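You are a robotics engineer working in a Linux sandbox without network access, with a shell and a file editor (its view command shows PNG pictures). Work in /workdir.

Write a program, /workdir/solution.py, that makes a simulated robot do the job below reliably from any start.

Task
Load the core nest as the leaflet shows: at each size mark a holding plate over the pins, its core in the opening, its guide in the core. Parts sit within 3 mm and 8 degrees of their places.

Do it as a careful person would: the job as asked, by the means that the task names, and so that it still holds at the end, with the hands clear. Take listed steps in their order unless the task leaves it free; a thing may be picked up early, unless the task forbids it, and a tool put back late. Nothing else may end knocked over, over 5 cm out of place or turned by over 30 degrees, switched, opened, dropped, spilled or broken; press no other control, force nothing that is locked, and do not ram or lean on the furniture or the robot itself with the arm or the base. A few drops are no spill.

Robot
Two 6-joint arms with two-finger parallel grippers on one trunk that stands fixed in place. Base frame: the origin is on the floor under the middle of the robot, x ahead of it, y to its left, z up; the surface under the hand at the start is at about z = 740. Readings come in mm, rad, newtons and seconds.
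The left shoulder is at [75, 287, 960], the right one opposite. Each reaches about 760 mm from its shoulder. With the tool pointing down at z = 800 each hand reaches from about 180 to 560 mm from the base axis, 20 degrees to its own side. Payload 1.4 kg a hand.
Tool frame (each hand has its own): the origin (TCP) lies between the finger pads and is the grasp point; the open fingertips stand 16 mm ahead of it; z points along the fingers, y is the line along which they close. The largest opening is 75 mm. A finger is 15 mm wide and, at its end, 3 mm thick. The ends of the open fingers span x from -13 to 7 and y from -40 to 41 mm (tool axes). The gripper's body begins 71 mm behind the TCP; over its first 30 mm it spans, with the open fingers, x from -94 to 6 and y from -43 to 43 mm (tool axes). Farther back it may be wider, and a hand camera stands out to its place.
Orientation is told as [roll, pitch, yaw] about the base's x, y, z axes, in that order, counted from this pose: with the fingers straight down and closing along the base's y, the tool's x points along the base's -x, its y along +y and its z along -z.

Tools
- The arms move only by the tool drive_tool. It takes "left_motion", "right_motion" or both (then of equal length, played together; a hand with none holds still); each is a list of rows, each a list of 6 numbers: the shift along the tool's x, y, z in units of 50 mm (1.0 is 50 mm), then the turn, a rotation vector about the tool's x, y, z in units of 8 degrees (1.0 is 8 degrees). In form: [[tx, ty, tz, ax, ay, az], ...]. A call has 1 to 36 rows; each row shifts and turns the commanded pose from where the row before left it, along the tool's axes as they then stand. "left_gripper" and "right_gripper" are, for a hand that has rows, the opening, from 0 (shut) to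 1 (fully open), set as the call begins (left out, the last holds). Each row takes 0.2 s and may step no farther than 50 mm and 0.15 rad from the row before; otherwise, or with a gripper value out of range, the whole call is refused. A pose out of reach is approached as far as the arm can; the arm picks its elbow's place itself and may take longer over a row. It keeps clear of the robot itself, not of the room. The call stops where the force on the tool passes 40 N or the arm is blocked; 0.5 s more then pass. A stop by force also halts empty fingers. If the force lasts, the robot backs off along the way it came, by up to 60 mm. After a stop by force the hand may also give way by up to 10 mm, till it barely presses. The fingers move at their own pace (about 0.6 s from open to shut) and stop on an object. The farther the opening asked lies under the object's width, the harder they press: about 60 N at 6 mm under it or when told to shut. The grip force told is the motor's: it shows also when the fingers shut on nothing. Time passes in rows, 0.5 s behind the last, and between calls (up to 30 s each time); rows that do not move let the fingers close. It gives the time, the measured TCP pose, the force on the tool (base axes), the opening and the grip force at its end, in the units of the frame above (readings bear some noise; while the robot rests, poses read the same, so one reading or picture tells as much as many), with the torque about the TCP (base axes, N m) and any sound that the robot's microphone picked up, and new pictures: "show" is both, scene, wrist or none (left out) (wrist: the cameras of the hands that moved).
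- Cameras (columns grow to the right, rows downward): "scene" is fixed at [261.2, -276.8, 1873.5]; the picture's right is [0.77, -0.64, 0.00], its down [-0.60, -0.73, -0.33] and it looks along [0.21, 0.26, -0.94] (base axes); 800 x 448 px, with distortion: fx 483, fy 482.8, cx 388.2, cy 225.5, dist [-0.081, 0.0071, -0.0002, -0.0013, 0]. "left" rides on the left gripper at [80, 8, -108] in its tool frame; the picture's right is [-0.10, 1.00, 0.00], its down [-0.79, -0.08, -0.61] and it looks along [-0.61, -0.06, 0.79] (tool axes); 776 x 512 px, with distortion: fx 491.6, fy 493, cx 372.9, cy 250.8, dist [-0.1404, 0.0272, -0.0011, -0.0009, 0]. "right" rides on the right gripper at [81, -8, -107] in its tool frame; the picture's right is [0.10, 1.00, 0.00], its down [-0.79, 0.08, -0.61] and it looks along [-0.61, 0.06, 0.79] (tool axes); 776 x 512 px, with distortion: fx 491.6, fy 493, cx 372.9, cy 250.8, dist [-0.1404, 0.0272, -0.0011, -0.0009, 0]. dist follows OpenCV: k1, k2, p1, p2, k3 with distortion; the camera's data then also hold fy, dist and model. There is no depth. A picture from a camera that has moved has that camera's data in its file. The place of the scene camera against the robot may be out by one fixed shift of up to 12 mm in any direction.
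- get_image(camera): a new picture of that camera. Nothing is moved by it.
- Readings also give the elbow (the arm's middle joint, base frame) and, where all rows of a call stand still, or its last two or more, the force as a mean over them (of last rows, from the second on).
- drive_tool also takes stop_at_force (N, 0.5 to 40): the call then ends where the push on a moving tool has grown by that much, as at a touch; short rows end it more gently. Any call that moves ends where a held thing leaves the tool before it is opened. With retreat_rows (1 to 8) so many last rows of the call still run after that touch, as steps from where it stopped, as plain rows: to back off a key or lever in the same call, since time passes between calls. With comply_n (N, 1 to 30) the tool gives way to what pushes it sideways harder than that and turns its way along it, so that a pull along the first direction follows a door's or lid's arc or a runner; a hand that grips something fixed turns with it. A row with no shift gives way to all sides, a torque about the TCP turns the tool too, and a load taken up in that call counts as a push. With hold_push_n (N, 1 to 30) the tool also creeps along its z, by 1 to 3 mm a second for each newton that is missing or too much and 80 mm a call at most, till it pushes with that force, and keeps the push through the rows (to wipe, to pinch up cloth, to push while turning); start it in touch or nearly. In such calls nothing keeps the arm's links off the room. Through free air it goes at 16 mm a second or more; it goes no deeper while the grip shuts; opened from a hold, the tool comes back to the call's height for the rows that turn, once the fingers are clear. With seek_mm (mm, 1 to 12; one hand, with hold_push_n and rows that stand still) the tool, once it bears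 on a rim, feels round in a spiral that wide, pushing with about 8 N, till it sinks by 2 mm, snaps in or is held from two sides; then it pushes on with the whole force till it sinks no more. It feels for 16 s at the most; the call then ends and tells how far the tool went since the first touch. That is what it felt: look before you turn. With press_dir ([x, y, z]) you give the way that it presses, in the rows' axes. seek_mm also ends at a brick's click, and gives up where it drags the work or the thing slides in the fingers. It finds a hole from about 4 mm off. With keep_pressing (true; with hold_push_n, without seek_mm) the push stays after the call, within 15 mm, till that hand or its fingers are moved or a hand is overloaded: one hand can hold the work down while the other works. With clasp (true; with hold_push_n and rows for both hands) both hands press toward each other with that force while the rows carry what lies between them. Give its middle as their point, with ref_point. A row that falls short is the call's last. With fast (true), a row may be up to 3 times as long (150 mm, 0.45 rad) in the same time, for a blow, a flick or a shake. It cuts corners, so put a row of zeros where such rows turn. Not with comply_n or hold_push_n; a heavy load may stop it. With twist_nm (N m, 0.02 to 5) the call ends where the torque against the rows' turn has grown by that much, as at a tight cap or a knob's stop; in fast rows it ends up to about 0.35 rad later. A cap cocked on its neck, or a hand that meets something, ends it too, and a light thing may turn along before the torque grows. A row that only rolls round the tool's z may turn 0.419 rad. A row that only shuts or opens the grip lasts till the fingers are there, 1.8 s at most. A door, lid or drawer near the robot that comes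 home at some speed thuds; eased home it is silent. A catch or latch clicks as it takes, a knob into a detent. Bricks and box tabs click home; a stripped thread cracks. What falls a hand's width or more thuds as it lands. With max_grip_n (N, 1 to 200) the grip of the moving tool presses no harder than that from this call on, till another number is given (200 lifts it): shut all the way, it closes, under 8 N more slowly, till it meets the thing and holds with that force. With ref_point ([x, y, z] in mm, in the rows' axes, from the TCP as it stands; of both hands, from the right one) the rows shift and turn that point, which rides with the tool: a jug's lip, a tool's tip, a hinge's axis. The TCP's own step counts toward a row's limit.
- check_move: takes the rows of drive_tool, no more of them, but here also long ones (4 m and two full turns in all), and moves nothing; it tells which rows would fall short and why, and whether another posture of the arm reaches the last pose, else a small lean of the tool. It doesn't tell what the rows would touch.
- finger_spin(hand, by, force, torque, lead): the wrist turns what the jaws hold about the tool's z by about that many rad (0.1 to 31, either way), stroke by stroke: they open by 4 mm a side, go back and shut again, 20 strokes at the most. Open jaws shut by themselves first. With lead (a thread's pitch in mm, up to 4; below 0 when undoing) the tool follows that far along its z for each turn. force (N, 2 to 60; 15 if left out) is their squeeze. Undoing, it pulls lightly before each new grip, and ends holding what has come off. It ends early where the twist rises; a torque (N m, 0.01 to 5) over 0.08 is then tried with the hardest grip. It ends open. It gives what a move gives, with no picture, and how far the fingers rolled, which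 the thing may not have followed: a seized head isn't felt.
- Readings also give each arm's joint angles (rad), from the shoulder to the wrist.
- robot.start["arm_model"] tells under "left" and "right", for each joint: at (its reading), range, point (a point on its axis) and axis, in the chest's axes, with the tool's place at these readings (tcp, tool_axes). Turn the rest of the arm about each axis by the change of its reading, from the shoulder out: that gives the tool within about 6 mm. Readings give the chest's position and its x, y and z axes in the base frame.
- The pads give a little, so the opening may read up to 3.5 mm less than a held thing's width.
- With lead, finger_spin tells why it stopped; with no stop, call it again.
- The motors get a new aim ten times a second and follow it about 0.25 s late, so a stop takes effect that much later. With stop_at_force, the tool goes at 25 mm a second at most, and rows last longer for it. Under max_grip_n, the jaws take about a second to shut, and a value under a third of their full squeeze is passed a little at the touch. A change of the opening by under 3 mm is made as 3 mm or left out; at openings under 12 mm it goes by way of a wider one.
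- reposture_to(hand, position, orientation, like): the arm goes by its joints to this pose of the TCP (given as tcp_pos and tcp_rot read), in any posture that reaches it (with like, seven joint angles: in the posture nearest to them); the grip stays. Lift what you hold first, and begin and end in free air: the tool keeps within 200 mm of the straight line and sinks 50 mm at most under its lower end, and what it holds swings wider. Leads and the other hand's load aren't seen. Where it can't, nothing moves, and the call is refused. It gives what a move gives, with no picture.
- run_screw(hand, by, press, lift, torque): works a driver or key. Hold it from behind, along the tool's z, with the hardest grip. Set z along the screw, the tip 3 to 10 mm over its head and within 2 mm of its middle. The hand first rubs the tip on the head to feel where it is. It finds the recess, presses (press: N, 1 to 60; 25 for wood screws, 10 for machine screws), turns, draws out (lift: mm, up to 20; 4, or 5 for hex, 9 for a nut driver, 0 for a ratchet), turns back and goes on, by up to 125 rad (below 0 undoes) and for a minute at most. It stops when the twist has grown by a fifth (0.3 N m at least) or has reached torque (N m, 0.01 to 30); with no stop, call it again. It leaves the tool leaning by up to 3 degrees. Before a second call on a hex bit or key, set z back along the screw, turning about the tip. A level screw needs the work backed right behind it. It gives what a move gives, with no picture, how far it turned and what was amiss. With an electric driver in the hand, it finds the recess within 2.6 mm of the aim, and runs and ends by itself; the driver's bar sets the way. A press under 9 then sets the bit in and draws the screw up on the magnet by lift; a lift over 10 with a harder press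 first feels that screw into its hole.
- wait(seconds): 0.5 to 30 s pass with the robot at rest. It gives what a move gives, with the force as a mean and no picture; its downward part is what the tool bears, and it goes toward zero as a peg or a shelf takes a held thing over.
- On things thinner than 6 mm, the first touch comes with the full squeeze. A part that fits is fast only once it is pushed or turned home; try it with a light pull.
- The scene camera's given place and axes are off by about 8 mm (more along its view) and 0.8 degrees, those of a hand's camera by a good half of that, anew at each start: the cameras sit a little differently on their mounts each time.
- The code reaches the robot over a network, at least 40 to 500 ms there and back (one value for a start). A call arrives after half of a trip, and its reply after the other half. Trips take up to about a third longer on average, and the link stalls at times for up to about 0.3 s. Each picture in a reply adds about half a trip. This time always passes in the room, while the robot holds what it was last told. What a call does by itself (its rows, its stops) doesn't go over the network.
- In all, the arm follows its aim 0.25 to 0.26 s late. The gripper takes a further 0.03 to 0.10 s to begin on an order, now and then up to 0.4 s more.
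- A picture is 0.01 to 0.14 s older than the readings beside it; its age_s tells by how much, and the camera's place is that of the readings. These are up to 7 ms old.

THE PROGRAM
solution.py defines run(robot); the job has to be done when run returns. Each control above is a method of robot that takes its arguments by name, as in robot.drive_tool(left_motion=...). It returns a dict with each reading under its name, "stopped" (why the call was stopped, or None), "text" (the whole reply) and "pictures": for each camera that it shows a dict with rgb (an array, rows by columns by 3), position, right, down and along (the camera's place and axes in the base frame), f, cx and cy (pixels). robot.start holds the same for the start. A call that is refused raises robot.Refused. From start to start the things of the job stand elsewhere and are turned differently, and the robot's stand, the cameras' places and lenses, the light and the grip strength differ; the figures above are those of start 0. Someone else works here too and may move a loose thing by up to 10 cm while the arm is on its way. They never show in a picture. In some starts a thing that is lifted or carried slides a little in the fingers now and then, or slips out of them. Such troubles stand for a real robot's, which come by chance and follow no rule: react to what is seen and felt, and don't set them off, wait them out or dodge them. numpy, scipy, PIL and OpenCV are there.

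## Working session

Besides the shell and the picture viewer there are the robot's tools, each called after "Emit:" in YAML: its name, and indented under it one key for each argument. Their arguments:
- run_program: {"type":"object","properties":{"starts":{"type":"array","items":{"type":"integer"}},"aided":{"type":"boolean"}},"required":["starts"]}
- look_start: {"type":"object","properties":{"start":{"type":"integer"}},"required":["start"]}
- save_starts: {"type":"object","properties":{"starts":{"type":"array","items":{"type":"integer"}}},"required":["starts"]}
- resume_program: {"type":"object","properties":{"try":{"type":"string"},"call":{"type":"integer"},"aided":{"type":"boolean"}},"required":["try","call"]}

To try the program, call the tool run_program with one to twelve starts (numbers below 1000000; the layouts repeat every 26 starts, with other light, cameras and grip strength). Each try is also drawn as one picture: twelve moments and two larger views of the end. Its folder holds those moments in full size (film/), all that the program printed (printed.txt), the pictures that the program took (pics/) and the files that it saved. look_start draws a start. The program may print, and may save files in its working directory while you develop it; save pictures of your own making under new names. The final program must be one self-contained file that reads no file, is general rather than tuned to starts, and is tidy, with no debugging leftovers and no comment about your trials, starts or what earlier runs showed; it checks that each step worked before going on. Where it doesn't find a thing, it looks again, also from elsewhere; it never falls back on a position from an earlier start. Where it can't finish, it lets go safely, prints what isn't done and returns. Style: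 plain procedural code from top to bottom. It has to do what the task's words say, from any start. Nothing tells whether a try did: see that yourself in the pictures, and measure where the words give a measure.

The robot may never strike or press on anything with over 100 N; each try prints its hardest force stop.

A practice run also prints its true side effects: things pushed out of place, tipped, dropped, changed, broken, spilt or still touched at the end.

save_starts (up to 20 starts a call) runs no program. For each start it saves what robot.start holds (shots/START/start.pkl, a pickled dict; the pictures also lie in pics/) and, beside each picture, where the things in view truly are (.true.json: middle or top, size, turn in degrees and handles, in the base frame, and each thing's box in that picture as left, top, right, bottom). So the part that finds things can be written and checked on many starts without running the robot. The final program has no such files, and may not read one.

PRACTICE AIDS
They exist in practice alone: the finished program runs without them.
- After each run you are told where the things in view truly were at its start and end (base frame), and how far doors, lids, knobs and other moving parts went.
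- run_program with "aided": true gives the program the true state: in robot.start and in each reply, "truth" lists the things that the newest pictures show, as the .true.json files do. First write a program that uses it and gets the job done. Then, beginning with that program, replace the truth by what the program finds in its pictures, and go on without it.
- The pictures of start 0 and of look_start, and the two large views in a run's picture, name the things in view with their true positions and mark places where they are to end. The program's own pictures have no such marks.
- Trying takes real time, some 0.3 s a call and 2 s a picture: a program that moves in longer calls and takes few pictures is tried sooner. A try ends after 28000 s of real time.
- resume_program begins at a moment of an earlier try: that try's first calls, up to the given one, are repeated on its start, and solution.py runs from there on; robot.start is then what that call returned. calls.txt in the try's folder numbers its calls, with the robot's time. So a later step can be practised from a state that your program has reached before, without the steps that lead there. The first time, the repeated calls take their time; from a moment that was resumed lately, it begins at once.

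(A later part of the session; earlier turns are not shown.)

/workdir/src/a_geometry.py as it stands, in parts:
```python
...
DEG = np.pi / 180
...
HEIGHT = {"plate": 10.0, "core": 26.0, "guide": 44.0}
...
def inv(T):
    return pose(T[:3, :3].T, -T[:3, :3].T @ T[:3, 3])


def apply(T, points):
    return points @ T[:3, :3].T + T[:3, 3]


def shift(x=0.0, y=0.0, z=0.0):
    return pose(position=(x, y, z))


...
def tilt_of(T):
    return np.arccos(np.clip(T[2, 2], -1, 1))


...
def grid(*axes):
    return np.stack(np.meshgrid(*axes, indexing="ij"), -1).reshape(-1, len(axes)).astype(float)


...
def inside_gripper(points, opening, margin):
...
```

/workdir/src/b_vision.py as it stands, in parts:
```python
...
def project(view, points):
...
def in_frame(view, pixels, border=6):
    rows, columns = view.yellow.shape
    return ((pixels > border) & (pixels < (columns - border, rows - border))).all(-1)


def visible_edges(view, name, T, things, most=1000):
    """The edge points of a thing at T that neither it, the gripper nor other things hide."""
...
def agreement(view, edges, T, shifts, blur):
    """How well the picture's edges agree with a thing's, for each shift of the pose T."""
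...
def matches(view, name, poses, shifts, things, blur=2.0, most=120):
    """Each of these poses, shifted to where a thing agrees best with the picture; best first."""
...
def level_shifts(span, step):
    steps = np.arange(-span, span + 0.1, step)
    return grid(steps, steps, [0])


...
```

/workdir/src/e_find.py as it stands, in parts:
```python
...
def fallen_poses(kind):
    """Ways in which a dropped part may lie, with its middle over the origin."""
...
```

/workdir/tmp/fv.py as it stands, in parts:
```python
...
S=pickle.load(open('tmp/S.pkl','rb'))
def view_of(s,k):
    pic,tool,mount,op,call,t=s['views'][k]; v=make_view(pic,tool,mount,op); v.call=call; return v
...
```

```bash
cd /workdir && cat src/e_find.py src/f_plan.py
```

```text
# ---------------------------------------------------------------- finding the parts

LEVELS = {"plate": (TABLE + STAND_HEIGHT, TABLE), "core": (TABLE,), "guide": (TABLE,)}
FALLEN = {"plate": ((0, 12, 25), (12, 35, 58)),  # tilts in degrees, heights of the middle
          "core": ((0, 20, 90), (20, 40, 60)),
          "guide": ((0, 45, 79, 120), (18, 40, 62))}
IN_HAND = np.array([3 * DEG, 3 * DEG, 4 * DEG, 3, 3, 3])  # how far a held part may have shifted

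# Places to look at, from the nest: first where the parts are laid out, then all around.
LEFT_PLACES = ((0, 380), (0, 260), (0, 480), (100, 380), (-130, 330), (-130, 120))
RIGHT_PLACES = ((-130, -300), (40, -320), (-110, -470), (60, -470), (-170, -90), (190, -360),
                (-220, -400), (-60, -220), (0, -580))


def base_of(name):
    """The thing that a part is seated on."""
    kind, size = name
    return NEST if kind == "plate" else (KINDS[KINDS.index(kind) - 1], size)


def seat_of(job, name):
    kind, size = name
    along = (size - 1) * PITCH if kind == "plate" else 0
    return job.things[base_of(name)] @ shift(along, 0, SEAT_Z[kind])


def seat_on(job, name, base, part):
    """A part's seat when its base is at this pose, the way round that is nearest to the part."""
    seat = base @ inv(job.things[base_of(name)]) @ seat_of(job, name)
    turn = yaw_of(inv(seat) @ part)
    if name[0] != "guide":
        turn -= wrap(turn, 2 * np.pi / TURNS[name[0]])
    return turned(seat, turn)


def lose(job, name):
    job.last_places[name] = job.things.pop(name)[:3, 3]
    job.seated.discard(name)


def match_near(view, name, T, span, things):
    return best_match(view, name, [settled(T)], level_shifts(span, min(2, span / 4)), things)


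def refit(view, name, T, span, things):
    """Looks for a level thing within this span of a pose. Gives its pose, or None."""
    fit = fit_thing(view, name, match_near(view, name, T, span, things), things)
    return fit.pose if fit.seen else None


def see(job, view, name, span):
    """Looks for a loose part near its known place. Notes where it is, or that it is not there."""
    T = match_near(view, name, job.things[name], span, job.things)
    fit = fit_loose(view, name, T, job.things, RESTING if is_level(T) else LOOSE)
    if fit.seen:
        job.things[name] = fit.pose
    else:
        lose(job, name)
    return fit.seen


def see_held(job, arm, view, things):
    """Measures how the held part sits in the fingers, also after it has slid in them."""
    name, T = arm.held, view.tool @ arm.in_hand
    fit = fit_thing(view, name, T, things, IN_HAND)
    if fit.quality < 0.66:
        swung = [about(view.tool[:3, 1], view.tool[:3, 3], angle) @ T
                 for angle in np.arange(-30, 31, 5) * DEG]
        slid = grid(np.arange(-14, 15, 1.5), [0], np.arange(-14, 15, 1.5)) @ view.tool[:3, :3].T
        other = fit_thing(view, name, best_match(view, name, swung, slid, {}), things, IN_HAND)
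        if other.quality > fit.quality + 0.1:
            fit = other
    if fit.seen:
        arm.in_hand = inv(view.tool) @ fit.pose
    job.things[name] = view.tool @ arm.in_hand


def see_seated(job, view, name):
    """Whether a picture shows a part down on its seat. If so, it is noted as seated."""
    base, seat = job.things[base_of(name)], seat_of(job, name)
    seen = refit(view, base_of(name), base, 8, {**job.things, name: seat})
    slack = 5.0 if seen is None or name[0] == "plate" else 2.5
    base = base if seen is None else seen
    there = seat_on(job, name, base, seat)
    T = refit(view, name, there, slack, {**job.things, base_of(name): base})
    if T is None or np.abs((inv(there) @ T)[:3, 3]).max() > slack or not is_level(T):
        return False
    job.things[name] = seat
    job.seated.add(name)
    return True


def spot_standing(job, view, name):
    """Looks all over a picture for a part that stands on the table or on the stand."""
    kind = name[0]
    for place in [place for z in LEVELS[kind] for place in likely_spots(view, name, z, 4)]:
        if any(np.linalg.norm(T[:2, 3] - place[:2]) < 20 for T in job.things.values()):
            continue
        fit = fit_upright(view, name, place, job.things)
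        if fit.seen and fit.quality > QUALITY[kind] + 0.1 * (kind == "plate") and all(
                fit_upright(view, (kind, size), place, job.things).quality < fit.quality - 0.08
                for size in range(3) if size != name[1]):
            job.things[name] = fit.pose
            return True
    return False


def fallen_poses(kind):
    """Ways in which a dropped part may lie, with its middle over the origin."""
    tilts, heights = FALLEN[kind]
    poses = []
    for tilt in tilts:
        headings = range(0, 360, 360 if tilt == 0 else 45 if tilt < 40 else 15)
        yaws = [0] if kind == "guide" or tilt == 90 else range(0, 90, 18)
        for heading, yaw, height in grid(headings, yaws, heights):
            axes = rot([0, 0, heading * DEG]) @ rot([0, tilt * DEG, 0]) @ rot([0, 0, yaw * DEG])
            poses.append(pose(axes, (0, 0, height)) @ shift(z=-HEIGHT[kind] / 2))
    return poses


def is_plausible(job, view, name, T):
    """Whether a part at T rests on something, and is not a known one of another size."""
    points = apply(T, part_points(name))
    height = points[:, 2].min() - TABLE
    gap = min(distance_to(other, apply(inv(where), points)).min()
              for other, where in job.things.items())
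    middle = np.array([0, 0, HEIGHT[name[0]] / 2])
    twins = [project(view, apply(where, middle)) - project(view, apply(T, middle))
             for other, where in job.things.items() if other[0] == name[0]]
    return (height > -8 and gap > -8 and (height < STAND_HEIGHT + 8 or gap < 8)
            and all(np.linalg.norm(twin) > 12 for twin in twins))


def spot_fallen(job, view, name, place):
    """Looks around a place for a part that may lie at any slant and on other things."""
    poses = [shift(*place + tile) @ T for tile in level_shifts(80, 80) for T in fallen_poses(name[0])]
    fits = []
    for T in matches(view, name, poses, level_shifts(40, 5), {}, 3.5, 60)[:40]:
        T = best_match(view, name, [T], level_shifts(4.5, 1.5), {})
        T = fit_thing(view, name, T, {}, LOOSE).pose
        fits.append(fit_loose(view, name, T, job.things, LOOSE, 5))
    fits = [fit for fit in fits if fit.quality > 0.7 and fit.support > 30
            and is_plausible(job, view, name, fit.pose)]
    if fits:
        job.things[name] = max(fits, key=lambda fit: fit.support).pose
    return bool(fits)


def spot(job, view, name, place):
    """Looks for a part in a picture of a place. One that was lost may lie anywhere, anyhow."""
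    if name not in job.last_places:
        return spot_standing(job, view, name)
    return (base_of(name) in job.seated and see_seated(job, view, name)
            or spot_standing(job, view, name) or spot_fallen(job, view, name, place))


def survey(job, names):
    """Looks from place to place till these parts are all found. Tells whether they are."""
    around = LEFT_PLACES + RIGHT_PLACES if names[0][0] == "plate" else RIGHT_PLACES + LEFT_PLACES
    looks = [(job.last_places[name][:2], distance, turn * DEG)
             for name in names if name in job.last_places
             for distance, turn in ((290, 0), (330, 60), (330, -60))]
    looks += [(place, 330, 0) for place in job.things[NEST][:2, 3] + around]
    for (x, y), distance, turn in looks:
        missing = [name for name in names if name not in job.things]
        place = np.array([x, y, TABLE])
        view = missing and look_at(job, job.arms[int(y < 0)], place, distance, turn)
        for name in missing if view else ():
            spot(job, view, name, place)
    return all(name in job.things for name in names)


# ---------------------------------------------------------------- planning a transfer

TIP_LEVEL = {"plate": 1.5, "core": 15.5, "guide": 26.5}  # the fingertips over a part's underside
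EASY_LEAN = 21 * DEG  # beyond it the camera sees a seat too flatly
DRAG_LENGTH = 80.0


def leans(least, most):
    return sorted(np.arange(least, most + 1e-6, 4 * DEG), key=abs)


def ways_round(name, T):
    count = TURNS[name[0]]
    return [turned(T, 2 * np.pi * turn / count) for turn in range(count)]


def grasps(name, lean):
    """The tool's poses, in a part's frame, for taking it: a plate by a wall, others centrally."""
    height = TIP_LEVEL[name[0]] + 7 * np.cos(lean) + 6.5 * abs(np.sin(lean))
    ways = [(0, 0)]
    if name[0] == "plate":
        middle = PLATE_RADIUS - grip_width(name) / 2
        ways = grid((90 * DEG, 0), (middle, -middle))
    return [flat((0, 0, height), yaw) @ pose(tool_axes(0, lean), (0, aside, 0)) @ shift(z=-9)
            for yaw, aside in ways]


def has_room(job, name, T, grasp):
    """Whether the open gripper is clear of all else as it takes a part that lies at T."""
    points = gripper_points(grip_width(name) + 12)
    margins = 0.1 * (TIP[2] - points[:, 2])
    points = apply(T @ grasp, points)
    points[:, 2] -= margins
    floor = apply(T, part_points(name))[:, 2].min()
    return points[:, 2].min() > floor + 0.5 and clearance(job, points, [name]) > 1.0


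def easiest(job, arm, name, places, grasp):
    """Of these (cost, place) pairs and the ways round, the easiest for an arm with this grasp."""
    options = [(cost + strain(arm, T @ grasp), T)
               for cost, place in places for T in ways_round(name, place)]
    for cost, T in sorted(options, key=lambda option: option[0]):
        if np.isinf(cost):
            break
        cost += strain(arm, lifted(T @ grasp, 35))
        if np.isfinite(cost) and has_room(job, name, T, grasp):
            return cost, T
    return np.inf, None


def plan_transfer(job, name, source, places, leans):
    """The first of these leans with which a grasp takes a part from its source to a place."""
    for lean in leans:
        plans = []
        for arm in job.arms:
            for grasp in grasps(name, lean):
                cost, start = easiest(job, arm, name, [(0, source)], grasp)
                if np.isfinite(cost):
                    more, end = easiest(job, arm, name, places, grasp)
                    plans.append(SimpleNamespace(arm=arm, grasp=grasp, start=start, end=end,
                                                 lean=lean, cost=cost + more, seating=False))
        best = min(plans, key=lambda plan: plan.cost, default=None)
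        if best and np.isfinite(best.cost):
            return best
    return None


def free_spots(job, name):
    """Places on the table before the nest where a part can be set down for a new grasp."""
    spots = [job.things[NEST] @ flat((x, y, -NEST_HEIGHT), yaw * 2 * np.pi / TURNS[name[0]])
             for x, y, yaw in grid(range(-200, 201, 50), (-140, -175), (0, 1 / 3, 2 / 3))
             if yaw == 0 or name[0] != "guide"]
    return [spot for spot in spots if clearance(job, apply(spot, part_points(name)), [name]) > 18]


def choose_transfer(job, name, most_lean):
    """A plan that takes a part to its seat, or else to a spot from where that is easy."""
    source, seat = settled(job.things[name]), [(0, seat_of(job, name))]
    best = plan_transfer(job, name, seat[0][1], seat, leans(0, 52 * DEG))
    if best is None:
        return None
    plan = plan_transfer(job, name, source, seat, leans(0, max(EASY_LEAN, best.lean + 4 * DEG)))
    if plan:
        plan.seating = True
        return plan
    onward = [(plan_transfer(job, name, spot, seat, leans(0, best.lean + 4 * DEG)), spot)
              for spot in free_spots(job, name)]
    spots = [(plan.cost / 2 + 5 * plan.lean, spot) for plan, spot in onward if plan]
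    return plan_transfer(job, name, source, spots,
                         leans(0 if is_level(source) else -48 * DEG, most_lean))


def plan_drag(job, name):
    """A way to draw a far core nearer, with the shut fingertips lying on their side in its bore."""
    source = upright(job.things[name])
    arm = min(job.arms, key=lambda arm: np.linalg.norm(source[:3, 3] - arm.points[0]))
    bearing = np.arctan2(*(source[:3, 3] - arm.points[0])[1::-1])
    tip = source[:3, 3] + (0, 0, HEIGHT["core"] - 6)
    for lean, swerve, roll in grid(range(30, 67, 3), (0, 15, -15, 30, -30), (90, -90)) * DEG:
        axes = tool_axes(bearing + swerve, lean) @ rot([0, 0, roll])
        hook = pose(axes, tip - axes @ TIP)
        if not np.isfinite(strain(arm, hook) + strain(arm, lifted(hook, 35))):
            continue
        for turn in np.array([0, 15, -15, 30, -30, 45, -45]) * DEG:
            way = rot([0, 0, bearing + turn]) @ (-DRAG_LENGTH, 0, 0)
            points = np.vstack([apply(hook, gripper_points(0)), apply(source, part_points(name))])
            swept = np.vstack([points + share * way for share in np.linspace(0.1, 1.1, 8)])
            if (abs(turn - swerve) < 20 * DEG and clearance(job, swept, [name]) > 8
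                    and np.isfinite(strain(arm, shift(*way) @ hook))):
                return SimpleNamespace(arm=arm, hook=inv(source) @ hook, way=way)
    return None
```

```bash
cd /workdir && cat src/g_skills.py src/h_job.py; cat dev/debug.py; cat build.sh; cat dev/x8.py
```

```text
# ---------------------------------------------------------------- taking and placing

LIGHT_PUSH, FIRM_PUSH = 15.0, 26.0  # how far the command lies below a part that bears on something


def draw_off(arm):
    move_to(arm, lifted(tool_pose(arm), 45))
    command_afresh(arm)


def release(job, arm):
    """Opens the fingers a little and draws them off upward."""
    job.things[arm.held], arm.held = tool_pose(arm) @ arm.in_hand, None
    relax(arm)
    set_fingers(arm, arm.opening + 10)
    draw_off(arm)


def poised(job, name, grasp, gap):
    """A grasp, raised in the plane of the jaws till its fingertips are this far over the part."""
    part = settled(job.things[name])
    T = part @ grasp
    up = np.array([0, 0, 1]) - T[2, 1] * T[:3, 1]
    tips = apply(T, np.array([[6.5, 0, TIP[2]], [-6.0, 0, TIP[2]]]))
    near = apply(part, part_points(name))[:, 2].max() - tips[:, 2].min()
    return shift(*up / up[2] * (min(near, 30) + gap)) @ T


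def pick(job, name, plan):
    """Takes a part and lifts it. Tells whether it is in the hand."""
    arm, grasp = plan.arm, plan.grasp
    take_turn(job, arm)
    job.things[name] = plan.start
    travel(job, arm, poised(job, name, grasp, 35), grip_width(name) + 14)
    for span, gap in ((14, 10), (4, 4)):
        if not see(job, look(arm), name, span):
            return False
        if np.linalg.norm(untwist(inv(plan.start) @ job.things[name])[:3]) > 25 * DEG:
            return False
        move_to(arm, poised(job, name, grasp, gap), 3.5)
    move_to(arm, settled(job.things[name]) @ grasp, 2.5)
    arm.in_hand = inv(tool_pose(arm)) @ job.things[name]
    arm.in_hand[1, 3] = inv(grasp)[1, 3]  # the fingers centre it
    set_fingers(arm, 0)
    if not is_holding(arm, name):
        lose(job, name)
        set_fingers(arm, max(arm.opening, grip_width(name)) + 10)
        draw_off(arm)
        return False
    arm.held = name
    move_to(arm, lifted(tool_pose(arm), 25), 8)
    see_held(job, arm, look(arm), {})
    return True


def drag(job, name, plan):
    """Draws a core over the table toward the robot."""
    arm = plan.arm
    take_turn(job, arm)
    travel(job, arm, lifted(upright(job.things[name]) @ plan.hook, 45), 0)
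    if see(job, look(arm), name, 14):
        hook = upright(job.things[name]) @ plan.hook
        move_to(arm, lifted(hook, 14), 3)
        move_to(arm, hook)
        arm.pressing = 6.0
        move_to(arm, shift(*plan.way) @ hook, pace=0.3)
        arm.pressing = 0.0
        relax(arm)
        job.things[name] = shift(*(tool_pose(arm) - hook)[:2, 3]) @ job.things[name]
        lose(job, name)
        draw_off(arm)


def set_down(job, arm, place):
    """Puts the held part on the table."""
    name = arm.held
    travel(job, arm, lifted(place @ inv(arm.in_hand), 20))
    see_held(job, arm, look(arm), {})
    move_to(arm, lifted(place @ inv(arm.in_hand), -6), pace=0.25)
    release(job, arm)
    job.things[name] = upright(job.things[name])
    see(job, look(arm), name, 10)


def lower_onto(arm, seat, rim):
    """Steps the held part down, steering it till it is past the rim, then presses it home."""
    move_to(arm, lifted(seat @ inv(arm.in_hand), rim + 5))
    for _ in range(20):
        part = tool_pose(arm) @ arm.in_hand
        offset, height = (part - seat)[:2, 3], (part - seat)[2, 3]
        aside = np.linalg.norm(offset)
        if aside > 7 or height < rim - 5:
            break
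        down = np.clip((FIRM_PUSH if aside < 1.5 else LIGHT_PUSH) - push_of(arm), -2, 2.5)
        turn = about(np.array([0, 0, 1]), part[:3, 3], 0.5 * yaw_of(inv(part) @ seat))
        nudge(arm, shift(*np.clip(-0.6 * offset, -1.5, 1.5), -down) @ turn)
    if height >= rim - 5 or aside > 4:
        return False
    for push in (LIGHT_PUSH, FIRM_PUSH):
        height = (tool_pose(arm) @ arm.in_hand - seat)[2, 3]
        steps = int((height + push - push_of(arm)) / 2)
        if height > 2 and steps > 0:
            nudge(arm, shift(z=-2), steps)
    return True


def insert(job, arm, end):
    """Steers the held part onto its seat, seeing the two in one picture, and lets go."""
    name, below = arm.held, base_of(arm.held)
    rim = RIM_Z[name[0]] - SEAT_Z[name[0]]
    travel(job, arm, lifted(end @ inv(arm.in_hand), rim + 25))
    base, sighted = job.things[below], below == NEST
    for _ in range(4):
        for span in (10, 5):
            view = look(arm)
            see_held(job, arm, view, {below: base})
            seen = refit(view, below, base, span, job.things)
            if seen is not None:
                base, sighted = seen, True
            seat = seat_on(job, name, base, job.things[name])
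            if span == 10:
                move_to(arm, lifted(seat @ inv(arm.in_hand), rim + 12), 4)
        if not sighted:
            return lose(job, below)
        if lower_onto(arm, seat, rim):
            release(job, arm)
            if not see_seated(job, look(arm), name):
                lose(job, name)
            return
        move_to(arm, lifted(tool_pose(arm), 25))


# ---------------------------------------------------------------- the job

PARTS = [(kind, size) for kind in KINDS for size in range(3)]
MOST_STEPS = 14  # for one part


def clear_hand(job, arm):
    """Gets a hand empty and clear after a step that went wrong."""
    name, arm.pressing = arm.held, 0.0
    if name and not is_holding(arm, name):
        job.things[name], arm.held = tool_pose(arm) @ arm.in_hand, None
        lose(job, name)
    if arm.upset:
        arm.upset = False
        command_afresh(arm)
        if not arm.held:
            draw_off(arm)
    if arm.held:
        spots = [(0, spot) for spot in free_spots(job, name)]
        spot = easiest(job, arm, name, spots, inv(arm.in_hand))[1]
        if spot is not None:
            return set_down(job, arm, spot)
        move_to(arm, lifted(tool_pose(arm), -20), pace=0.25)
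        release(job, arm)
        lose(job, name)


def attempt(job, step, *arguments):
    """Runs a step with both hands empty, and again after a mishap. Gives its result."""
    for _ in range(3):
        try:
            for arm in job.arms:
                clear_hand(job, arm)
            return step(job, *arguments)
        except Mishap:
            continue
    return False


def advance(job, name):
    """Takes the next step toward seating a part."""
    if name not in job.things:
        if not survey(job, [name]):
            job.steps[name] += MOST_STEPS // 2
        return
    plan = choose_transfer(job, name, 36 * DEG)
    if plan is None and name[0] == "core" and is_level(job.things[name]):
        pull = plan_drag(job, name)
        if pull:
            return drag(job, name, pull)
    plan = plan or choose_transfer(job, name, 56 * DEG)
    if plan is None:
        lose(job, name)
    elif pick(job, name, plan):
        (insert if plan.seating else set_down)(job, plan.arm, plan.end)


def load(job):
    """Seats the parts in their order, as far as that can be done."""
    while True:
        due = [name for name in PARTS if name not in job.seated and base_of(name) in job.seated
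               and job.steps[name] < MOST_STEPS]
        if not due:
            return
        job.steps[due[0]] += 1
        attempt(job, advance, due[0])


def inspect(job, name):
    """Looks at a seated part from above. If it no longer shows on its seat, it counts as lost."""
    place = job.things[name][:3, 3]
    view = look_at(job, job.arms[int(place[1] < 0)], place, 240)
    if view and not see_seated(job, view, name):
        lose(job, name)


def run(robot):
    job = SimpleNamespace(arms=[make_arm(robot, hand) for hand in HANDS], working=None, things={},
                          last_places={}, seated={NEST}, steps=dict.fromkeys(PARTS, 0))
    if (all(attempt(job, calibrate_camera, arm) for arm in job.arms) and attempt(job, search_nest)
            and all(attempt(job, calibrate_arm, arm) for arm in job.arms)):
        attempt(job, survey, PARTS[3:])
        attempt(job, survey, PARTS[:3])
        load(job)
        for name in PARTS[6:]:
            if name in job.seated:
                attempt(job, inspect, name)
        load(job)
    if job.working:
        attempt(job, park, job.working)
    for kind, size in PARTS:
        if (kind, size) not in job.seated:
            print(f"Not done: the {SIZES[size]} {kind} is not seated.")


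# ================================================================ development only
import pickle, time, traceback
np.set_printoptions(precision=1, suppress=True, linewidth=200)
LOG = []; STATE = SimpleNamespace(call=0, t=0.0, view=0, quiet=0, job=None)
NOTES = open('notes.txt', 'w')
def say(*a):
    print('[%d %.0fs]' % (STATE.call, STATE.t), *a, flush=True, file=NOTES)
    if str(a[0]).startswith(('NOT', 'SURVEY', 'PICK', 'END', '!')): print('[%d]' % STATE.call, ' '.join(map(str, a))[:130], flush=True)
def fmt(T): return None if T is None else '%s yaw %.1f tilt %.1f' % (T[:3, 3], yaw_of(T) / DEG, tilt_of(T) / DEG)
def lastq(name):
    f = [l for l in LOG[-40:] if l[0] == 'fit' and l[2] == name]
    return 'q %.2f/%d' % f[-1][-2:] if f else 'q -'
class Spy:
    def __init__(self, robot): self.robot = robot; self.start = robot.start; self.Refused = robot.Refused
    def __getattr__(self, name):
        def call(**kw):
            r = getattr(self.robot, name)(**kw)
            STATE.call += 1; STATE.t = r.get('time', STATE.t)
            for p in (r.get('pictures') or {}).values(): p['call'] = STATE.call
            LOG.append(('call', STATE.call, name, dict(kw), {k: v for k, v in r.items() if k != 'pictures'}))
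            extra = [l for l in r['text'].split('\n') if l and not l.startswith(('left', 'right', 'chest', 'time', 'stops so', 'truth'))]
            if name != 'get_image' and (extra or r.get('stopped')): say('NOTE', name, extra)
            return r
        return call
def hook(name):
    def deco(f):
        orig = globals()[name]; globals()[name] = lambda *a, **k: f(orig, *a, **k)
    return deco
@hook('make_view')
def _(orig, picture, tool, mount, opening):
    v = orig(picture, tool, mount, opening); STATE.view += 1; v.id = STATE.view
    LOG.append(('view', v.id, picture.get('call', 0), 'left' if mount[1, 3] > 0 else 'right', {k: x for k, x in picture.items() if k != 'rgb'}, tool, mount, opening))
    return v
@hook('fit_thing')
def _(orig, view, name, T, things, *a, **k):
    f = orig(view, name, T, things, *a, **k)
    LOG.append(('fit', view.id, name, T, dict(things), a, k, f.pose, f.quality, f.count))
    return f
@hook('drive')
def _(orig, arm, path, *a, **k):
    q0 = arm.joints; r = orig(arm, path, *a, **k)
    LOG.append(('drive', STATE.call, arm.hand, q0, np.array(path), arm.joints, arm.command, sag(arm, arm.joints), arm.held, tool_pose(arm)[:3, 3] - tool_pose(arm, path[-1])[:3, 3]))
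    return r
@hook('find_fingers')
def _(orig, arm, picture):
    m, q = orig(arm, picture); say('fingers', arm.hand, m[:3, 3], '%.2f' % q); return m, q
@hook('calibrate_arm')
def _(orig, job, arm):
    STATE.job = job; r = orig(job, arm); e = arm.errors
    gaps = np.array([untwist(inv(job.things[NEST]) @ tool_pose(arm, j) @ n) for j, n in arm.sightings])
    say('calibrated', arm.hand, len(gaps), 'rms', np.sqrt((gaps[:, 3:] ** 2).mean(0)), 'errors', e[:3], e[3:11] / DEG, e[11:], 'nest', job.things[NEST][:2, 3]); return r
@hook('spot')
def _(orig, job, view, name, place):
    r = orig(job, view, name, place)
    if r:
        q = [l for l in LOG if l[0] == 'fit' and l[7] is job.things[name]]
        say('spotted', name, fmt(job.things[name]), 'q %.2f/%d' % q[-1][-2:] if q else '')
    return r
@hook('survey')
def _(orig, job, names):
    r = orig(job, names)
    if not r: say('SURVEY MISSED', [n for n in names if n not in job.things])
    return r
@hook('lose')
def _(orig, job, name):
    say('lost', name, fmt(job.things[name])); return orig(job, name)
@hook('expect')
def _(orig, arm, ok):
    if not ok: say('! mishap', arm.hand, arm.held, arm.opening, arm.reply['stopped'], tool_pose(arm)[:3, 3])
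    return orig(arm, ok)
@hook('choose_transfer')
def _(orig, job, name, most):
    t = time.process_time(); p = orig(job, name, most); say('PLAN', name, p and (p.arm.hand, round(p.lean / DEG), p.seating, p.end[:2, 3]), '%.1fs' % (time.process_time() - t)); return p
@hook('plan_drag')
def _(orig, job, name):
    p = orig(job, name); say('DRAG', name, fmt(job.things[name]), p and (p.arm.hand, 'lean %.0f' % (np.arccos(-p.hook[2, 2]) / DEG), p.way)); return p
@hook('see')
def _(orig, job, view, name, span):
    r = orig(job, view, name, span)
    if not r: say('NOT SEEN', name, span, lastq(name))
    elif not is_level(job.things[name]): say('  seen', fmt(job.things[name]), lastq(name))
    return r
@hook('see_held')
def _(orig, job, arm, view, things):
    before = arm.in_hand; orig(job, arm, view, things); d = untwist(arm.in_hand @ inv(before)); d[3:] = arm.in_hand[:3, 3] - before[:3, 3]
    if arm.in_hand is before: say('HELD NOT SEEN', lastq(arm.held))
    elif np.abs(d[3:]).max() > 2.5 or np.abs(d[:3]).max() > 3 * DEG: say('HELD SHIFTED', d[3:], d[:3] / DEG, lastq(arm.held))
@hook('pick')
def _(orig, job, name, plan):
    r = orig(job, name, plan)
    if r: d = untwist(plan.grasp @ plan.arm.in_hand); say('  picked', plan.arm.opening, d[3:], d[:3] / DEG, lastq(name))
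    else: say('PICK FAILED', plan.arm.opening)
    return r
@hook('nudge')
def _(orig, arm, change, count=1):
    orig(arm, change, count); T = tool_pose(arm) @ arm.in_hand
    LOG.append(('nudge', STATE.call, (T - STATE.seat)[:3, 3], untwist(inv(STATE.seat) @ T)[:3] / DEG, count))
@hook('lower_onto')
def _(orig, arm, seat, rim):
    n = len(LOG); STATE.seat = seat; name = arm.held; q = lastq(name), lastq(base_of(name)), 'base', (seat - seat_of(STATE.job, name))[:3, 3]
    r = orig(arm, seat, rim); D = [l for l in LOG[n:] if l[0] == 'nudge']
    say('  lowered' if r else 'NOT LOWERED', len(D), *q, 'end', (tool_pose(arm) @ arm.in_hand - seat)[:3, 3], 'F', arm.reply[arm.hand + '_wrist_force'])
    say('     path', *['%.1f,%.1f,%.0f' % (*l[2][:2], l[2][2] - rim) for l in D])
    return r
@hook('see_seated')
def _(orig, job, view, name):
    r = orig(job, view, name); F = {l[2]: l for l in LOG if l[0] == 'fit' and l[1] == view.id}
    g = inv(F[base_of(name)][7] @ inv(job.things[base_of(name)]) @ seat_of(job, name)) @ F[name][7]; d = '%s tilt %.1f' % (g[:3, 3], tilt_of(g) / DEG)
    say('SEATED' if r else 'NOT SEATED' if name in job.things else 'not at seat', name, d, lastq(name), lastq(base_of(name))); return r
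@hook('run')
def _(orig, robot):
    try: orig(Spy(robot))
    except Exception: traceback.print_exc(file=__import__('sys').stdout)
    say('END cpu %.0f' % time.process_time())
    pickle.dump(LOG, open('log.pkl', 'wb'))
#!/bin/sh
cd /workdir; cat src/*.py dev/debug.py "$@" > solution.py; python3 -m py_compile solution.py
# deliberate drops, for pictures of fallen parts
@hook('load')
def _(orig, job):
    if getattr(STATE, 'done', False): return
    STATE.done = True
    rng = np.random.default_rng(int(job.arms[0].robot.start['pictures']['left']['rgb'].sum()))
    def drop(job, name):
        for _ in range(3):
            if name not in job.things: survey(job, [name])
            src = settled(job.things[name]); nest = job.things[NEST]
            plan = None
            for _ in range(12):
                if rng.random() < 0.75 or name[0] == 'plate': T = nest @ flat((rng.uniform(-210, 210), rng.uniform(-105 if name[0] == 'plate' else -80, 25), 0), rng.uniform(0, 6.3))
                else: T = nest @ flat((rng.uniform(-250, 300), rng.uniform(-200, -100), 0), rng.uniform(0, 6.3))
                T[2, 3] = TRAVEL_LEVEL + (50 if name[0] != 'plate' else 20)
                if name[0] == 'guide': T = T @ pose(rot([rng.uniform(0, 0.5), 0, 0]))
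                plan = plan_transfer(job, name, src, [(0, T)], leans(0, 36 * DEG))
                if plan: break
            if plan is None: return
            if not pick(job, name, plan): continue
            arm = plan.arm
            travel(job, arm, plan.end @ inv(arm.in_hand))
            job.things[name], arm.held = tool_pose(arm) @ arm.in_hand, None
            set_fingers(arm, arm.opening + 8); lose(job, name); draw_off(arm)
            x, y = job.last_places[name][:2]; place = np.array([x, y, TABLE]); found = None
            for distance, turn in ((290, 0), (330, 60), (330, -60)):
                view = look_at(job, job.arms[int(y < 0)], place, distance, turn * DEG)
                if view: LOG.append(('fallen', view.id, name, place, dict(job.things), set(job.seated), job.arms[int(y < 0)].errors))
            return
    for name in PARTS:
        if base_of(name) in job.seated and rng.random() < {'plate': 0.6, 'core': 0.5, 'guide': 0.0}[name[0]]:
            for _ in range(6):
                attempt(job, advance, name)
                if name in job.seated: break
        else: attempt(job, drop, name)
```

```bash
cd /workdir && cat tmp/ff.py tmp/fv.py dev/lib.py dev/notes.sh; ls runs | tail -30; ls tmp
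```

```text
exec(open('/workdir/tmp/fv.py').read().split("if __name__")[0])
SH={11:-100,15:-100,2:-50,6:-50,7:-50,19:-50,13:50,18:50,10:100,23:100,12:200}
def prep(s):
    i=int(s['run'].split('start')[1])%26; N=s['things'][NEST]
    s['W']=N@inv(flat((502.5+50*(i in(18,19)),-25+SH.get(i,0),782),-90*DEG))
    s['c']=apply(s['W'],np.array(s['truth']['centre'],float)); s['off']=s['c']-s['truth']['centre']
for s in S: prep(s)
last=[None]; _fl=fit_loose; ALL=[]
def fit_loose(*a,**k):
    f=_fl(*a,**k); ALL.append(f); return f
if __name__=='__main__':
  R={}
  for i in map(int,sys.argv[2:]):
    s=S[i]; name=s['name']; out=[]
    for k in range(3):
        v=view_of(s,k); job=SimpleNamespace(things=dict(s['things']),seated=set(),last_places={name:s['place']}); t=time.time(); ALL.clear()
        how='S' if spot_standing(job,v,name) else 'F' if spot_fallen(job,v,name,s['place']) else '-'
        err=lambda T: np.linalg.norm(apply(T,np.array([0,0,HEIGHT[name[0]]/2]))-s['c'])
        if how!='-':
            T=job.things[name]; f=[f for f in ALL if f.pose is T][0]; out.append('%s%s e%.0f t%.0f q%.2f/%d'%(how,'!!' if err(T)>12 else '',err(T),tilt_of(T)/DEG,f.quality,f.count)); R[i,k]=T
        else:
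            near=[f for f in ALL if err(f.pose)<12]; f=max(near,key=lambda f:f.support) if near else None
            out.append('- (%s)'%('%.2f/%d t%.0f'%(f.quality,f.count,tilt_of(f.pose)/DEG) if f else 'none'))
            if f: R[i,k]=f.pose
    print(i,name,'tilt',s['truth']['tilt'],'away %.0f'%np.abs(s['c']-s['place'])[:2].max(),' | '.join(out),'%.0fs'%(time.time()-t),flush=True)
  pickle.dump(R,open('tmp/R%s.pkl'%sys.argv[1],'wb'))
exec(open('/workdir/dev/lib.py').read())
S=pickle.load(open('tmp/S.pkl','rb'))
def view_of(s,k):
    pic,tool,mount,op,call,t=s['views'][k]; v=make_view(pic,tool,mount,op); v.call=call; return v
def crop(s,v,fits=(),half=70,scale=2):
    c=project(v,np.array(s['truth']['centre'],float)+s.get('off',0)); c=np.clip(c,half,(776-half,512-half)).astype(int)
    return draw(v,fits,scale,[c[0]-half,c[1]-half,c[0]+half,c[1]+half])
if __name__=='__main__':
    ims=[]
    for i in map(int,sys.argv[1:]):
        for k in range(3):
            v=view_of(S[i],k); v.call=i; ims.append(crop(S[i],v,half=64))
    tile(ims,6,'tmp/a.png')
import pickle,glob,sys,time,json,os
exec(''.join(open(f).read() for f in sorted(glob.glob('/workdir/src/*.py'))))
np.set_printoptions(precision=1, suppress=True, linewidth=200)
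def load(run):
    run=run if run.startswith('runs') else 'runs/'+run
    L=pickle.load(open(run+'/log.pkl','rb')); return run,L
def get_view(run,L,vid=None,call=None):
    for l in L:
        if l[0]=='view' and (l[1]==vid or l[2]==call): rec=l
    _,i,c,hand,pic,tool,mount,op=rec
    pic=dict(pic); shots=[l[1] for l in L if l[0]=='call' and (l[2]=='get_image' or l[3].get('show'))]
    files=[f for f in sorted(glob.glob(run+'/pics/*.png'),key=lambda f:int(os.path.basename(f).split('_')[0])) if '/000_' not in f]
    pic['rgb']=cv2.imread(files[shots.index(c)] if c else f'{run}/pics/000_{hand}.png')[...,::-1].copy()
    v=make_view(pic,tool,mount,op); v.id=i; v.call=c; v.hand=hand; return v
def draw(view,fits,scale=2,box=None,gain=None):
    im=view.picture['rgb'][...,::-1].astype(np.float32); im=np.clip(im*(gain or 170/np.percentile(im,85)),0,255).astype(np.uint8)
    im=cv2.resize(im,None,fx=scale,fy=scale,interpolation=cv2.INTER_CUBIC)
    for name,T,things,foot in fits:
        e=visible_edges(view,name,T,things)
        if not len(e): continue
        px,n,off,found=measure_edges(view,T,e,3)
        for p,o,f in zip(px,off,found):
            col=(0,255,0) if f and abs(o)<.7 else (0,200,255) if f else (0,0,255)
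            cv2.circle(im,tuple(np.round((p+.5)*scale*16-8).astype(int)),int(16*1.2),col,-1,cv2.LINE_AA,4)
    if box: im=im[box[1]*scale:box[3]*scale,box[0]*scale:box[2]*scale]
    im=im.copy(); cv2.putText(im,'call %d'%view.call,(5,15),0,0.5,(0,255,255),1)
    return im
def last_fits(L,vid,minq=0):
    F={}
    for l in L:
        if l[0]=='fit' and l[1]==vid and l[8]>=minq: F[l[2]]=(l[2],l[7],l[4],True)
    return list(F.values())
def tile(ims,cols,out):
    h=max(i.shape[0] for i in ims); w=max(i.shape[1] for i in ims)
    ims=[cv2.copyMakeBorder(i,0,h-i.shape[0],0,w-i.shape[1],0) for i in ims]
    while len(ims)%cols: ims.append(np.zeros_like(ims[0]))
    cv2.imwrite(out,np.vstack([np.hstack(ims[k:k+cols]) for k in range(0,len(ims),cols)]))
#!/bin/sh
# notes.sh RUN from to
awk -v a=${2:-0} -v b=${3:-9999} '{n=substr($1,2)+0} n>=a && n<=b' /workdir/runs/$1/notes.txt | grep -v "NOTE [a-z_]* \['stops so far" | cut -c1-${W:-210}
016_start25
016_start6
016_start8
016_start9
017_start18
018_start18
019_start1
019_start10
019_start12
019_start16
019_start18
019_start19
019_start2
019_start24
019_start25
019_start3
019_start8
019_start9
020_start26
020_start27
020_start28
020_start29
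020_start30
020_start31
020_start33
020_start36
020_start39
020_start40
020_start43
020_start46
Ra.pkl
Rb.pkl
S.pkl
V.pkl
a.png
b.png
bias.py
c.png
f1.py
f2.py
f3.py
ff.py
fr.py
fs.py
fv.py
g1.py
g2.py
g3.py
g4.py
gfit.py
gfit2.py
h1.py
h2.py
h3.py
h4.py
ins.py
k1.pkl
k1.py
k2.py
kp.py
lay.py
lay2.py
leaf.py
m0.png
m12.png
m18.png
m24.png
m6.png
mont.py
n.txt
n1.py
o1.txt
o2.txt
r1.py
reach.py
s1.py
s2.py
sl.py
st2.py
steps.py
t1.py
t2.py
t3.py
t4.py
t5.py
top.py
tr.py
```

View /workdir/start0/pics/000_scene.png

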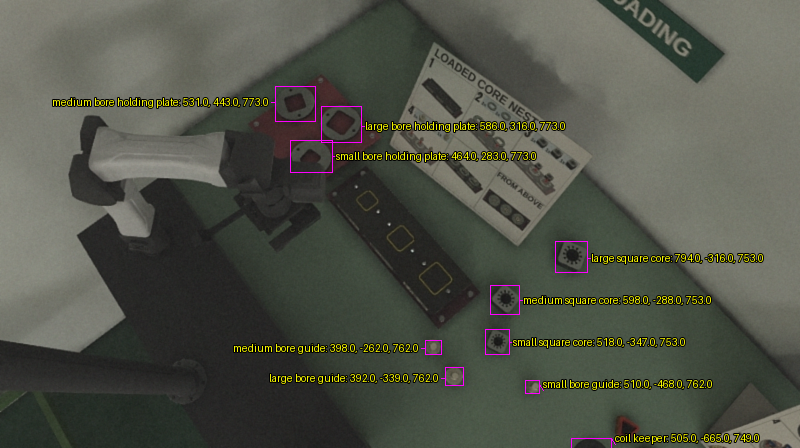

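```bash
cd /workdir && export OMP_NUM_THREADS=1; python3 tmp/fv.py 6 7 12 60 70 26 9 2; (python3 tmp/ff.py a 6 7 12 > tmp/o1.txt & python3 tmp/ff.py b 60 70 26 > tmp/o2.txt; wait); cat tmp/o1.txt tmp/o2.txt
```

```text
6 ('core', 0) tilt 90 away 169 F e2 t90 q0.72/165 | - (none) | - (none) 6s
7 ('core', 1) tilt 90 away 25 F e4 t90 q0.86/158 | - (none) | - (none) 6s
12 ('core', 0) tilt 90 away 101 - (none) | S!! e504 t0 q0.71/38 | - (none) 6s
60 ('core', 0) tilt 90 away 29 - (none) | - (none) | - (none) 6s
70 ('core', 1) tilt 90 away 104 - (none) | - (none) | - (0.63/165 t89) 6s
26 ('guide', 0) tilt 79 away 13 - (0.46/52 t119) | - (none) | F!! e30 t48 q0.83/47 6s
```

View /workdir/tmp/a.png

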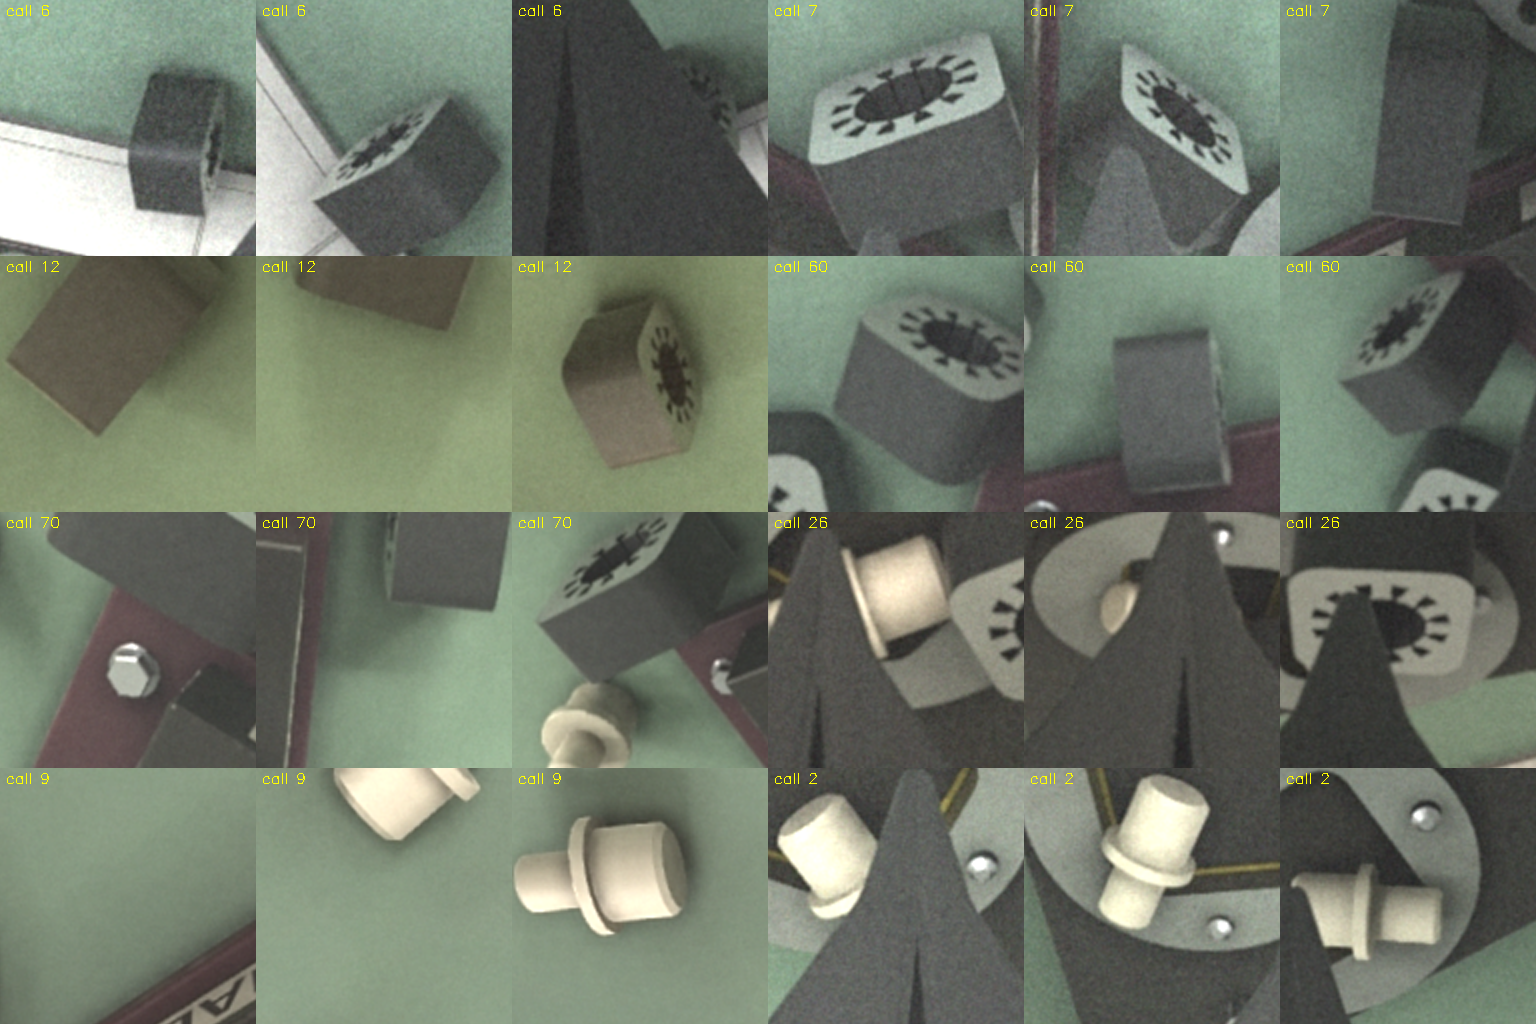

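```bash
cd /workdir && export OMP_NUM_THREADS=1; cat > tmp/fq.py <<'EOF'
exec(open('/workdir/tmp/ff.py').read().split("last=[None]")[0])
for i in map(int,sys.argv[1:]):
  s=S[i]; name=s['name']
  for k in range(3):
    v=view_of(s,k); place=s['place']
    poses = [shift(*place + tile) @ T for tile in level_shifts(80, 80) for T in fallen_poses(name[0])]
    M=matches(v, name, poses, level_shifts(40, 5), {}, 3.5, 60)
    mid=np.array([0,0,HEIGHT[name[0]]/2]); px=project(v,s['c'])
    out=[]
    for r,T in enumerate(M):
        if np.linalg.norm(project(v,apply(T,mid))-px)<14 and abs(tilt_of(T)/DEG-s['truth']['tilt'])<20: out.append('%d(%.2f,z%.0f,y%.0f)'%(r,agreement(v,visible_edges(v,name,T,{},60),T,np.zeros((1,3)),3.5)[0],apply(T,mid)[2]-740,np.arctan2(T[1,2],T[0,2])/DEG))
    top=['%.2f t%.0f n%d %s'%(agreement(v,visible_edges(v,name,T,{},60),T,np.zeros((1,3)),3.5)[0],tilt_of(T)/DEG,len(visible_edges(v,name,T,{},60)),project(v,apply(T,mid)).round()) for T in (M[0],M[10],M[39])]
    print(i,k,px.round(),out[:4],top)
EOF
python3 tmp/fq.py 12 60 70 7
```

```text
Traceback (most recent call last):
  File "/workdir/tmp/fq.py", line 12, in <module>
    top=['%.2f t%.0f n%d %s'%(agreement(v,visible_edges(v,name,T,{},60),T,np.zeros((1,3)),3.5)[0],tilt_of(T)/DEG,len(visible_edges(v,name,T,{},60)),project(v,apply(T,mid)).round()) for T in (M[0],M[10],M[39])]
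                              ~~~~~~~~~^^^^^^^^^^^^^^^^^^^^^^^^^^^^^^^^^^^^^^^^^^^^^^^^^^^^^^^
  File "<string>", line 496, in agreement
  File "<string>", line 383, in sample
cv2.error: OpenCV(4.12.0) /io/opencv/modules/imgproc/src/imgwarp.cpp:1703: error: (-215:Assertion failed) !_map1.empty() in function 'remap'
```

```bash
cd /workdir && export OMP_NUM_THREADS=1; cat > tmp/fq.py <<'EOF'
exec(open('/workdir/tmp/ff.py').read().split("last=[None]")[0])
def sc(v,name,T):
    e=visible_edges(v,name,T,{},60)
    return (agreement(v,e,T,np.zeros((1,3)),3.5)[0] if len(e) else -1),len(e)
for i in map(int,sys.argv[1:]):
  s=S[i]; name=s['name']
  for k in range(3):
    v=view_of(s,k); place=s['place']
    poses = [shift(*place + tile) @ T for tile in level_shifts(80, 80) for T in fallen_poses(name[0])]
    M=matches(v, name, poses, level_shifts(40, 5), {}, 3.5, 60)
    mid=np.array([0,0,HEIGHT[name[0]]/2]); px=project(v,s['c'])
    out=[]
    for r,T in enumerate(M):
        if np.linalg.norm(project(v,apply(T,mid))-px)<14 and abs(tilt_of(T)/DEG-s['truth']['tilt'])<20: out.append('%d(%.2f/%d,z%.0f,y%.0f)'%(r,*sc(v,name,T),apply(T,mid)[2]-740,np.arctan2(T[1,2],T[0,2])/DEG))
    top=['%.2f/%d t%.0f %s'%(*sc(v,name,T),tilt_of(T)/DEG,project(v,apply(T,mid)).round()) for T in (M[0],M[10],M[39])]
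    print(i,k,px.round(),out[:4],top)
EOF
python3 tmp/fq.py 12 60 70 7
```

```text
12 0 [248.  38.] ['445(0.11/34,z20,y-165)', '525(0.08/32,z40,y-165)', '658(0.09/27,z60,y15)', '1049(0.07/24,z20,y-60)'] ['0.31/19 t90 [577. 192.]', '-1.00/0 t90 [369. 306.]', '0.14/41 t20 [552. 284.]']
12 1 [439.  -5.] ['689(0.19/12,z20,y-75)', '942(0.17/11,z20,y-90)', '968(0.11/12,z60,y-75)', '1032(0.12/9,z40,y-105)'] ['-1.00/0 t20 [349. 324.]', '0.01/32 t20 [308. 268.]', '0.11/44 t20 [301. 266.]']
12 2 [254. 200.] ['132(0.20/41,z20,y15)', '136(0.20/41,z20,y180)', '157(0.19/41,z40,y180)', '163(0.19/41,z40,y15)'] ['0.45/34 t90 [457. 264.]', '0.40/41 t90 [488. 214.]', '0.04/2 t90 [387. 245.]']
60 0 [298. 156.] ['237(0.18/41,z20,y165)', '314(0.16/42,z20,y-15)', '359(0.13/42,z60,y-15)', '390(0.12/41,z60,y165)'] ['-1.00/0 t90 [366. 339.]', '0.26/46 t20 [476. 233.]', '0.25/48 t20 [196. 217.]']
60 1 [336. 127.] ['115(0.19/41,z40,y165)', '173(0.15/41,z20,y-15)', '205(0.20/41,z40,y180)', '238(0.16/41,z20,y0)'] ['0.42/45 t0 [211.  63.]', '0.37/48 t20 [215.  73.]', '0.27/37 t90 [221.  51.]']
60 2 [316. 193.] ['184(0.17/41,z20,y165)', '201(0.16/41,z20,y165)', '214(0.16/41,z40,y-15)', '222(0.15/41,z40,y165)'] ['0.52/41 t90 [485.  80.]', '0.31/41 t90 [372.  57.]', '0.23/41 t90 [389. 138.]']
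70 0 [195.   6.] ['362(0.32/15,z20,y0)'] ['0.39/41 t90 [170. 200.]', '0.29/41 t90 [224. 245.]', '0.22/41 t90 [207. 237.]']
70 1 [423.  -7.] [] ['0.47/31 t90 [355. 241.]', '0.44/34 t90 [355. 235.]', '0.16/14 t90 [377. 249.]']
70 2 [187. 198.] ['27(0.26/41,z40,y180)', '28(0.26/41,z40,y180)', '39(0.25/42,z40,y0)', '40(0.25/42,z40,y0)'] ['0.29/31 t90 [324. 266.]', '0.23/32 t20 [329. 240.]', '0.25/42 t90 [190. 194.]']
7 0 [396. 150.] ['3(0.33/39,z20,y60)', '4(0.32/39,z20,y-120)', '29(0.27/39,z40,y60)', '31(0.27/39,z40,y-120)'] ['0.36/41 t90 [109. 212.]', '0.29/41 t90 [115. 192.]', '0.15/41 t90 [426. 158.]']
7 1 [390. 191.] ['84(0.26/37,z60,y-120)', '85(0.20/37,z60,y-135)', '96(0.26/37,z20,y-120)', '101(0.29/38,z40,y-120)'] ['0.23/42 t90 [223.  91.]', '-1.00/0 t90 [394. 324.]', '0.27/41 t90 [313. 111.]']
7 2 [356. 126.] ['30(0.24/21,z20,y-120)', '114(0.21/20,z40,y-120)', '221(0.20/21,z20,y60)', '293(0.18/41,z20,y45)'] ['0.31/37 t90 [457. 267.]', '0.14/29 t20 [435. 264.]', '0.16/28 t20 [433. 264.]']
```

```bash
cd /workdir && export OMP_NUM_THREADS=1; cat > tmp/fq.py <<'EOF'
exec(open('/workdir/tmp/ff.py').read().split("last=[None]")[0])
def gmask(v):
    rows,cols=v.yellow.shape; p=v.picture
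    px=grid(np.arange(0,rows,4),np.arange(0,cols,4))[:,::-1].copy()
    rays=np.c_[(px-(p['cx'],p['cy']))/p['f'],np.ones(len(px))]
    pts=apply(inv(v.tool)@v.camera,rays[:,None]*np.arange(50,170,4.)[:,None])
    m=inside_gripper(pts,v.opening,3).any(1).reshape(-1,len(range(0,cols,4)))
    return cv2.resize((~m).astype(np.float32),(cols,rows))[...,None]
_df=direction_field
def direction_field(view,yellow,blur):
    if (yellow,blur) not in view.fields:
        f=_df(view,yellow,blur)
        if MASK: f=f*gmask(view)
        if CLIP: f=f/np.sqrt(np.sum(f*f,2,keepdims=True)+(CLIP/blur)**2).astype(np.float32)
        view.fields[yellow,blur]=f.astype(np.float32)
    return view.fields[yellow,blur]
MASK=int(sys.argv[1]); CLIP=float(sys.argv[2]); BL=float(sys.argv[3])
for i in map(int,sys.argv[4:]):
  s=S[i]; name=s['name']; line_=[]
  for k in range(3):
    v=view_of(s,k); place=s['place']; px=project(v,s['c'])
    if not in_frame(v,px,30): line_.append('out'); continue
    poses = [shift(*place + tile) @ T for tile in level_shifts(80, 80) for T in fallen_poses(name[0])]
    M=matches(v, name, poses, level_shifts(40, 5), {}, BL, 60)
    mid=np.array([0,0,HEIGHT[name[0]]/2])
    ok=lambda T: np.linalg.norm(project(v,apply(T,mid))-px)<14 and abs(tilt_of(T)/DEG-s['truth']['tilt'])<20
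    r1=next((r for r,T in enumerate(M) if ok(T)),-1)
    M=matches(v,name,M[:300],level_shifts(4.5,1.5),{},2.0)
    r2=next((r for r,T in enumerate(M) if ok(T)),-1)
    line_.append('%d>%d'%(r1,r2))
  print(i,*line_,end=' | ',flush=True)
print()
EOF
(python3 tmp/fq.py 1 0 3.5 12 60 70 7 2 26 > tmp/o1.txt & python3 tmp/fq.py 1 0.5 3.5 12 60 70 7 2 26 > tmp/o2.txt; wait); cat tmp/o1.txt tmp/o2.txt
```

```text
12 381>-1 out 113>62 | 60 198>116 104>149 171>72 | 70 out out 13>1 | 7 3>0 79>22 27>9 | 2 29>0 13>0 62>62 | 26 15>0 1713>-1 11>8 | 
12 51>9 out 12>4 | 60 77>46 34>91 35>26 | 70 out out 2>0 | 7 0>0 14>10 2>0 | 2 80>0 8>0 95>78 | 26 23>14 1713>-1 2>5 | 
```

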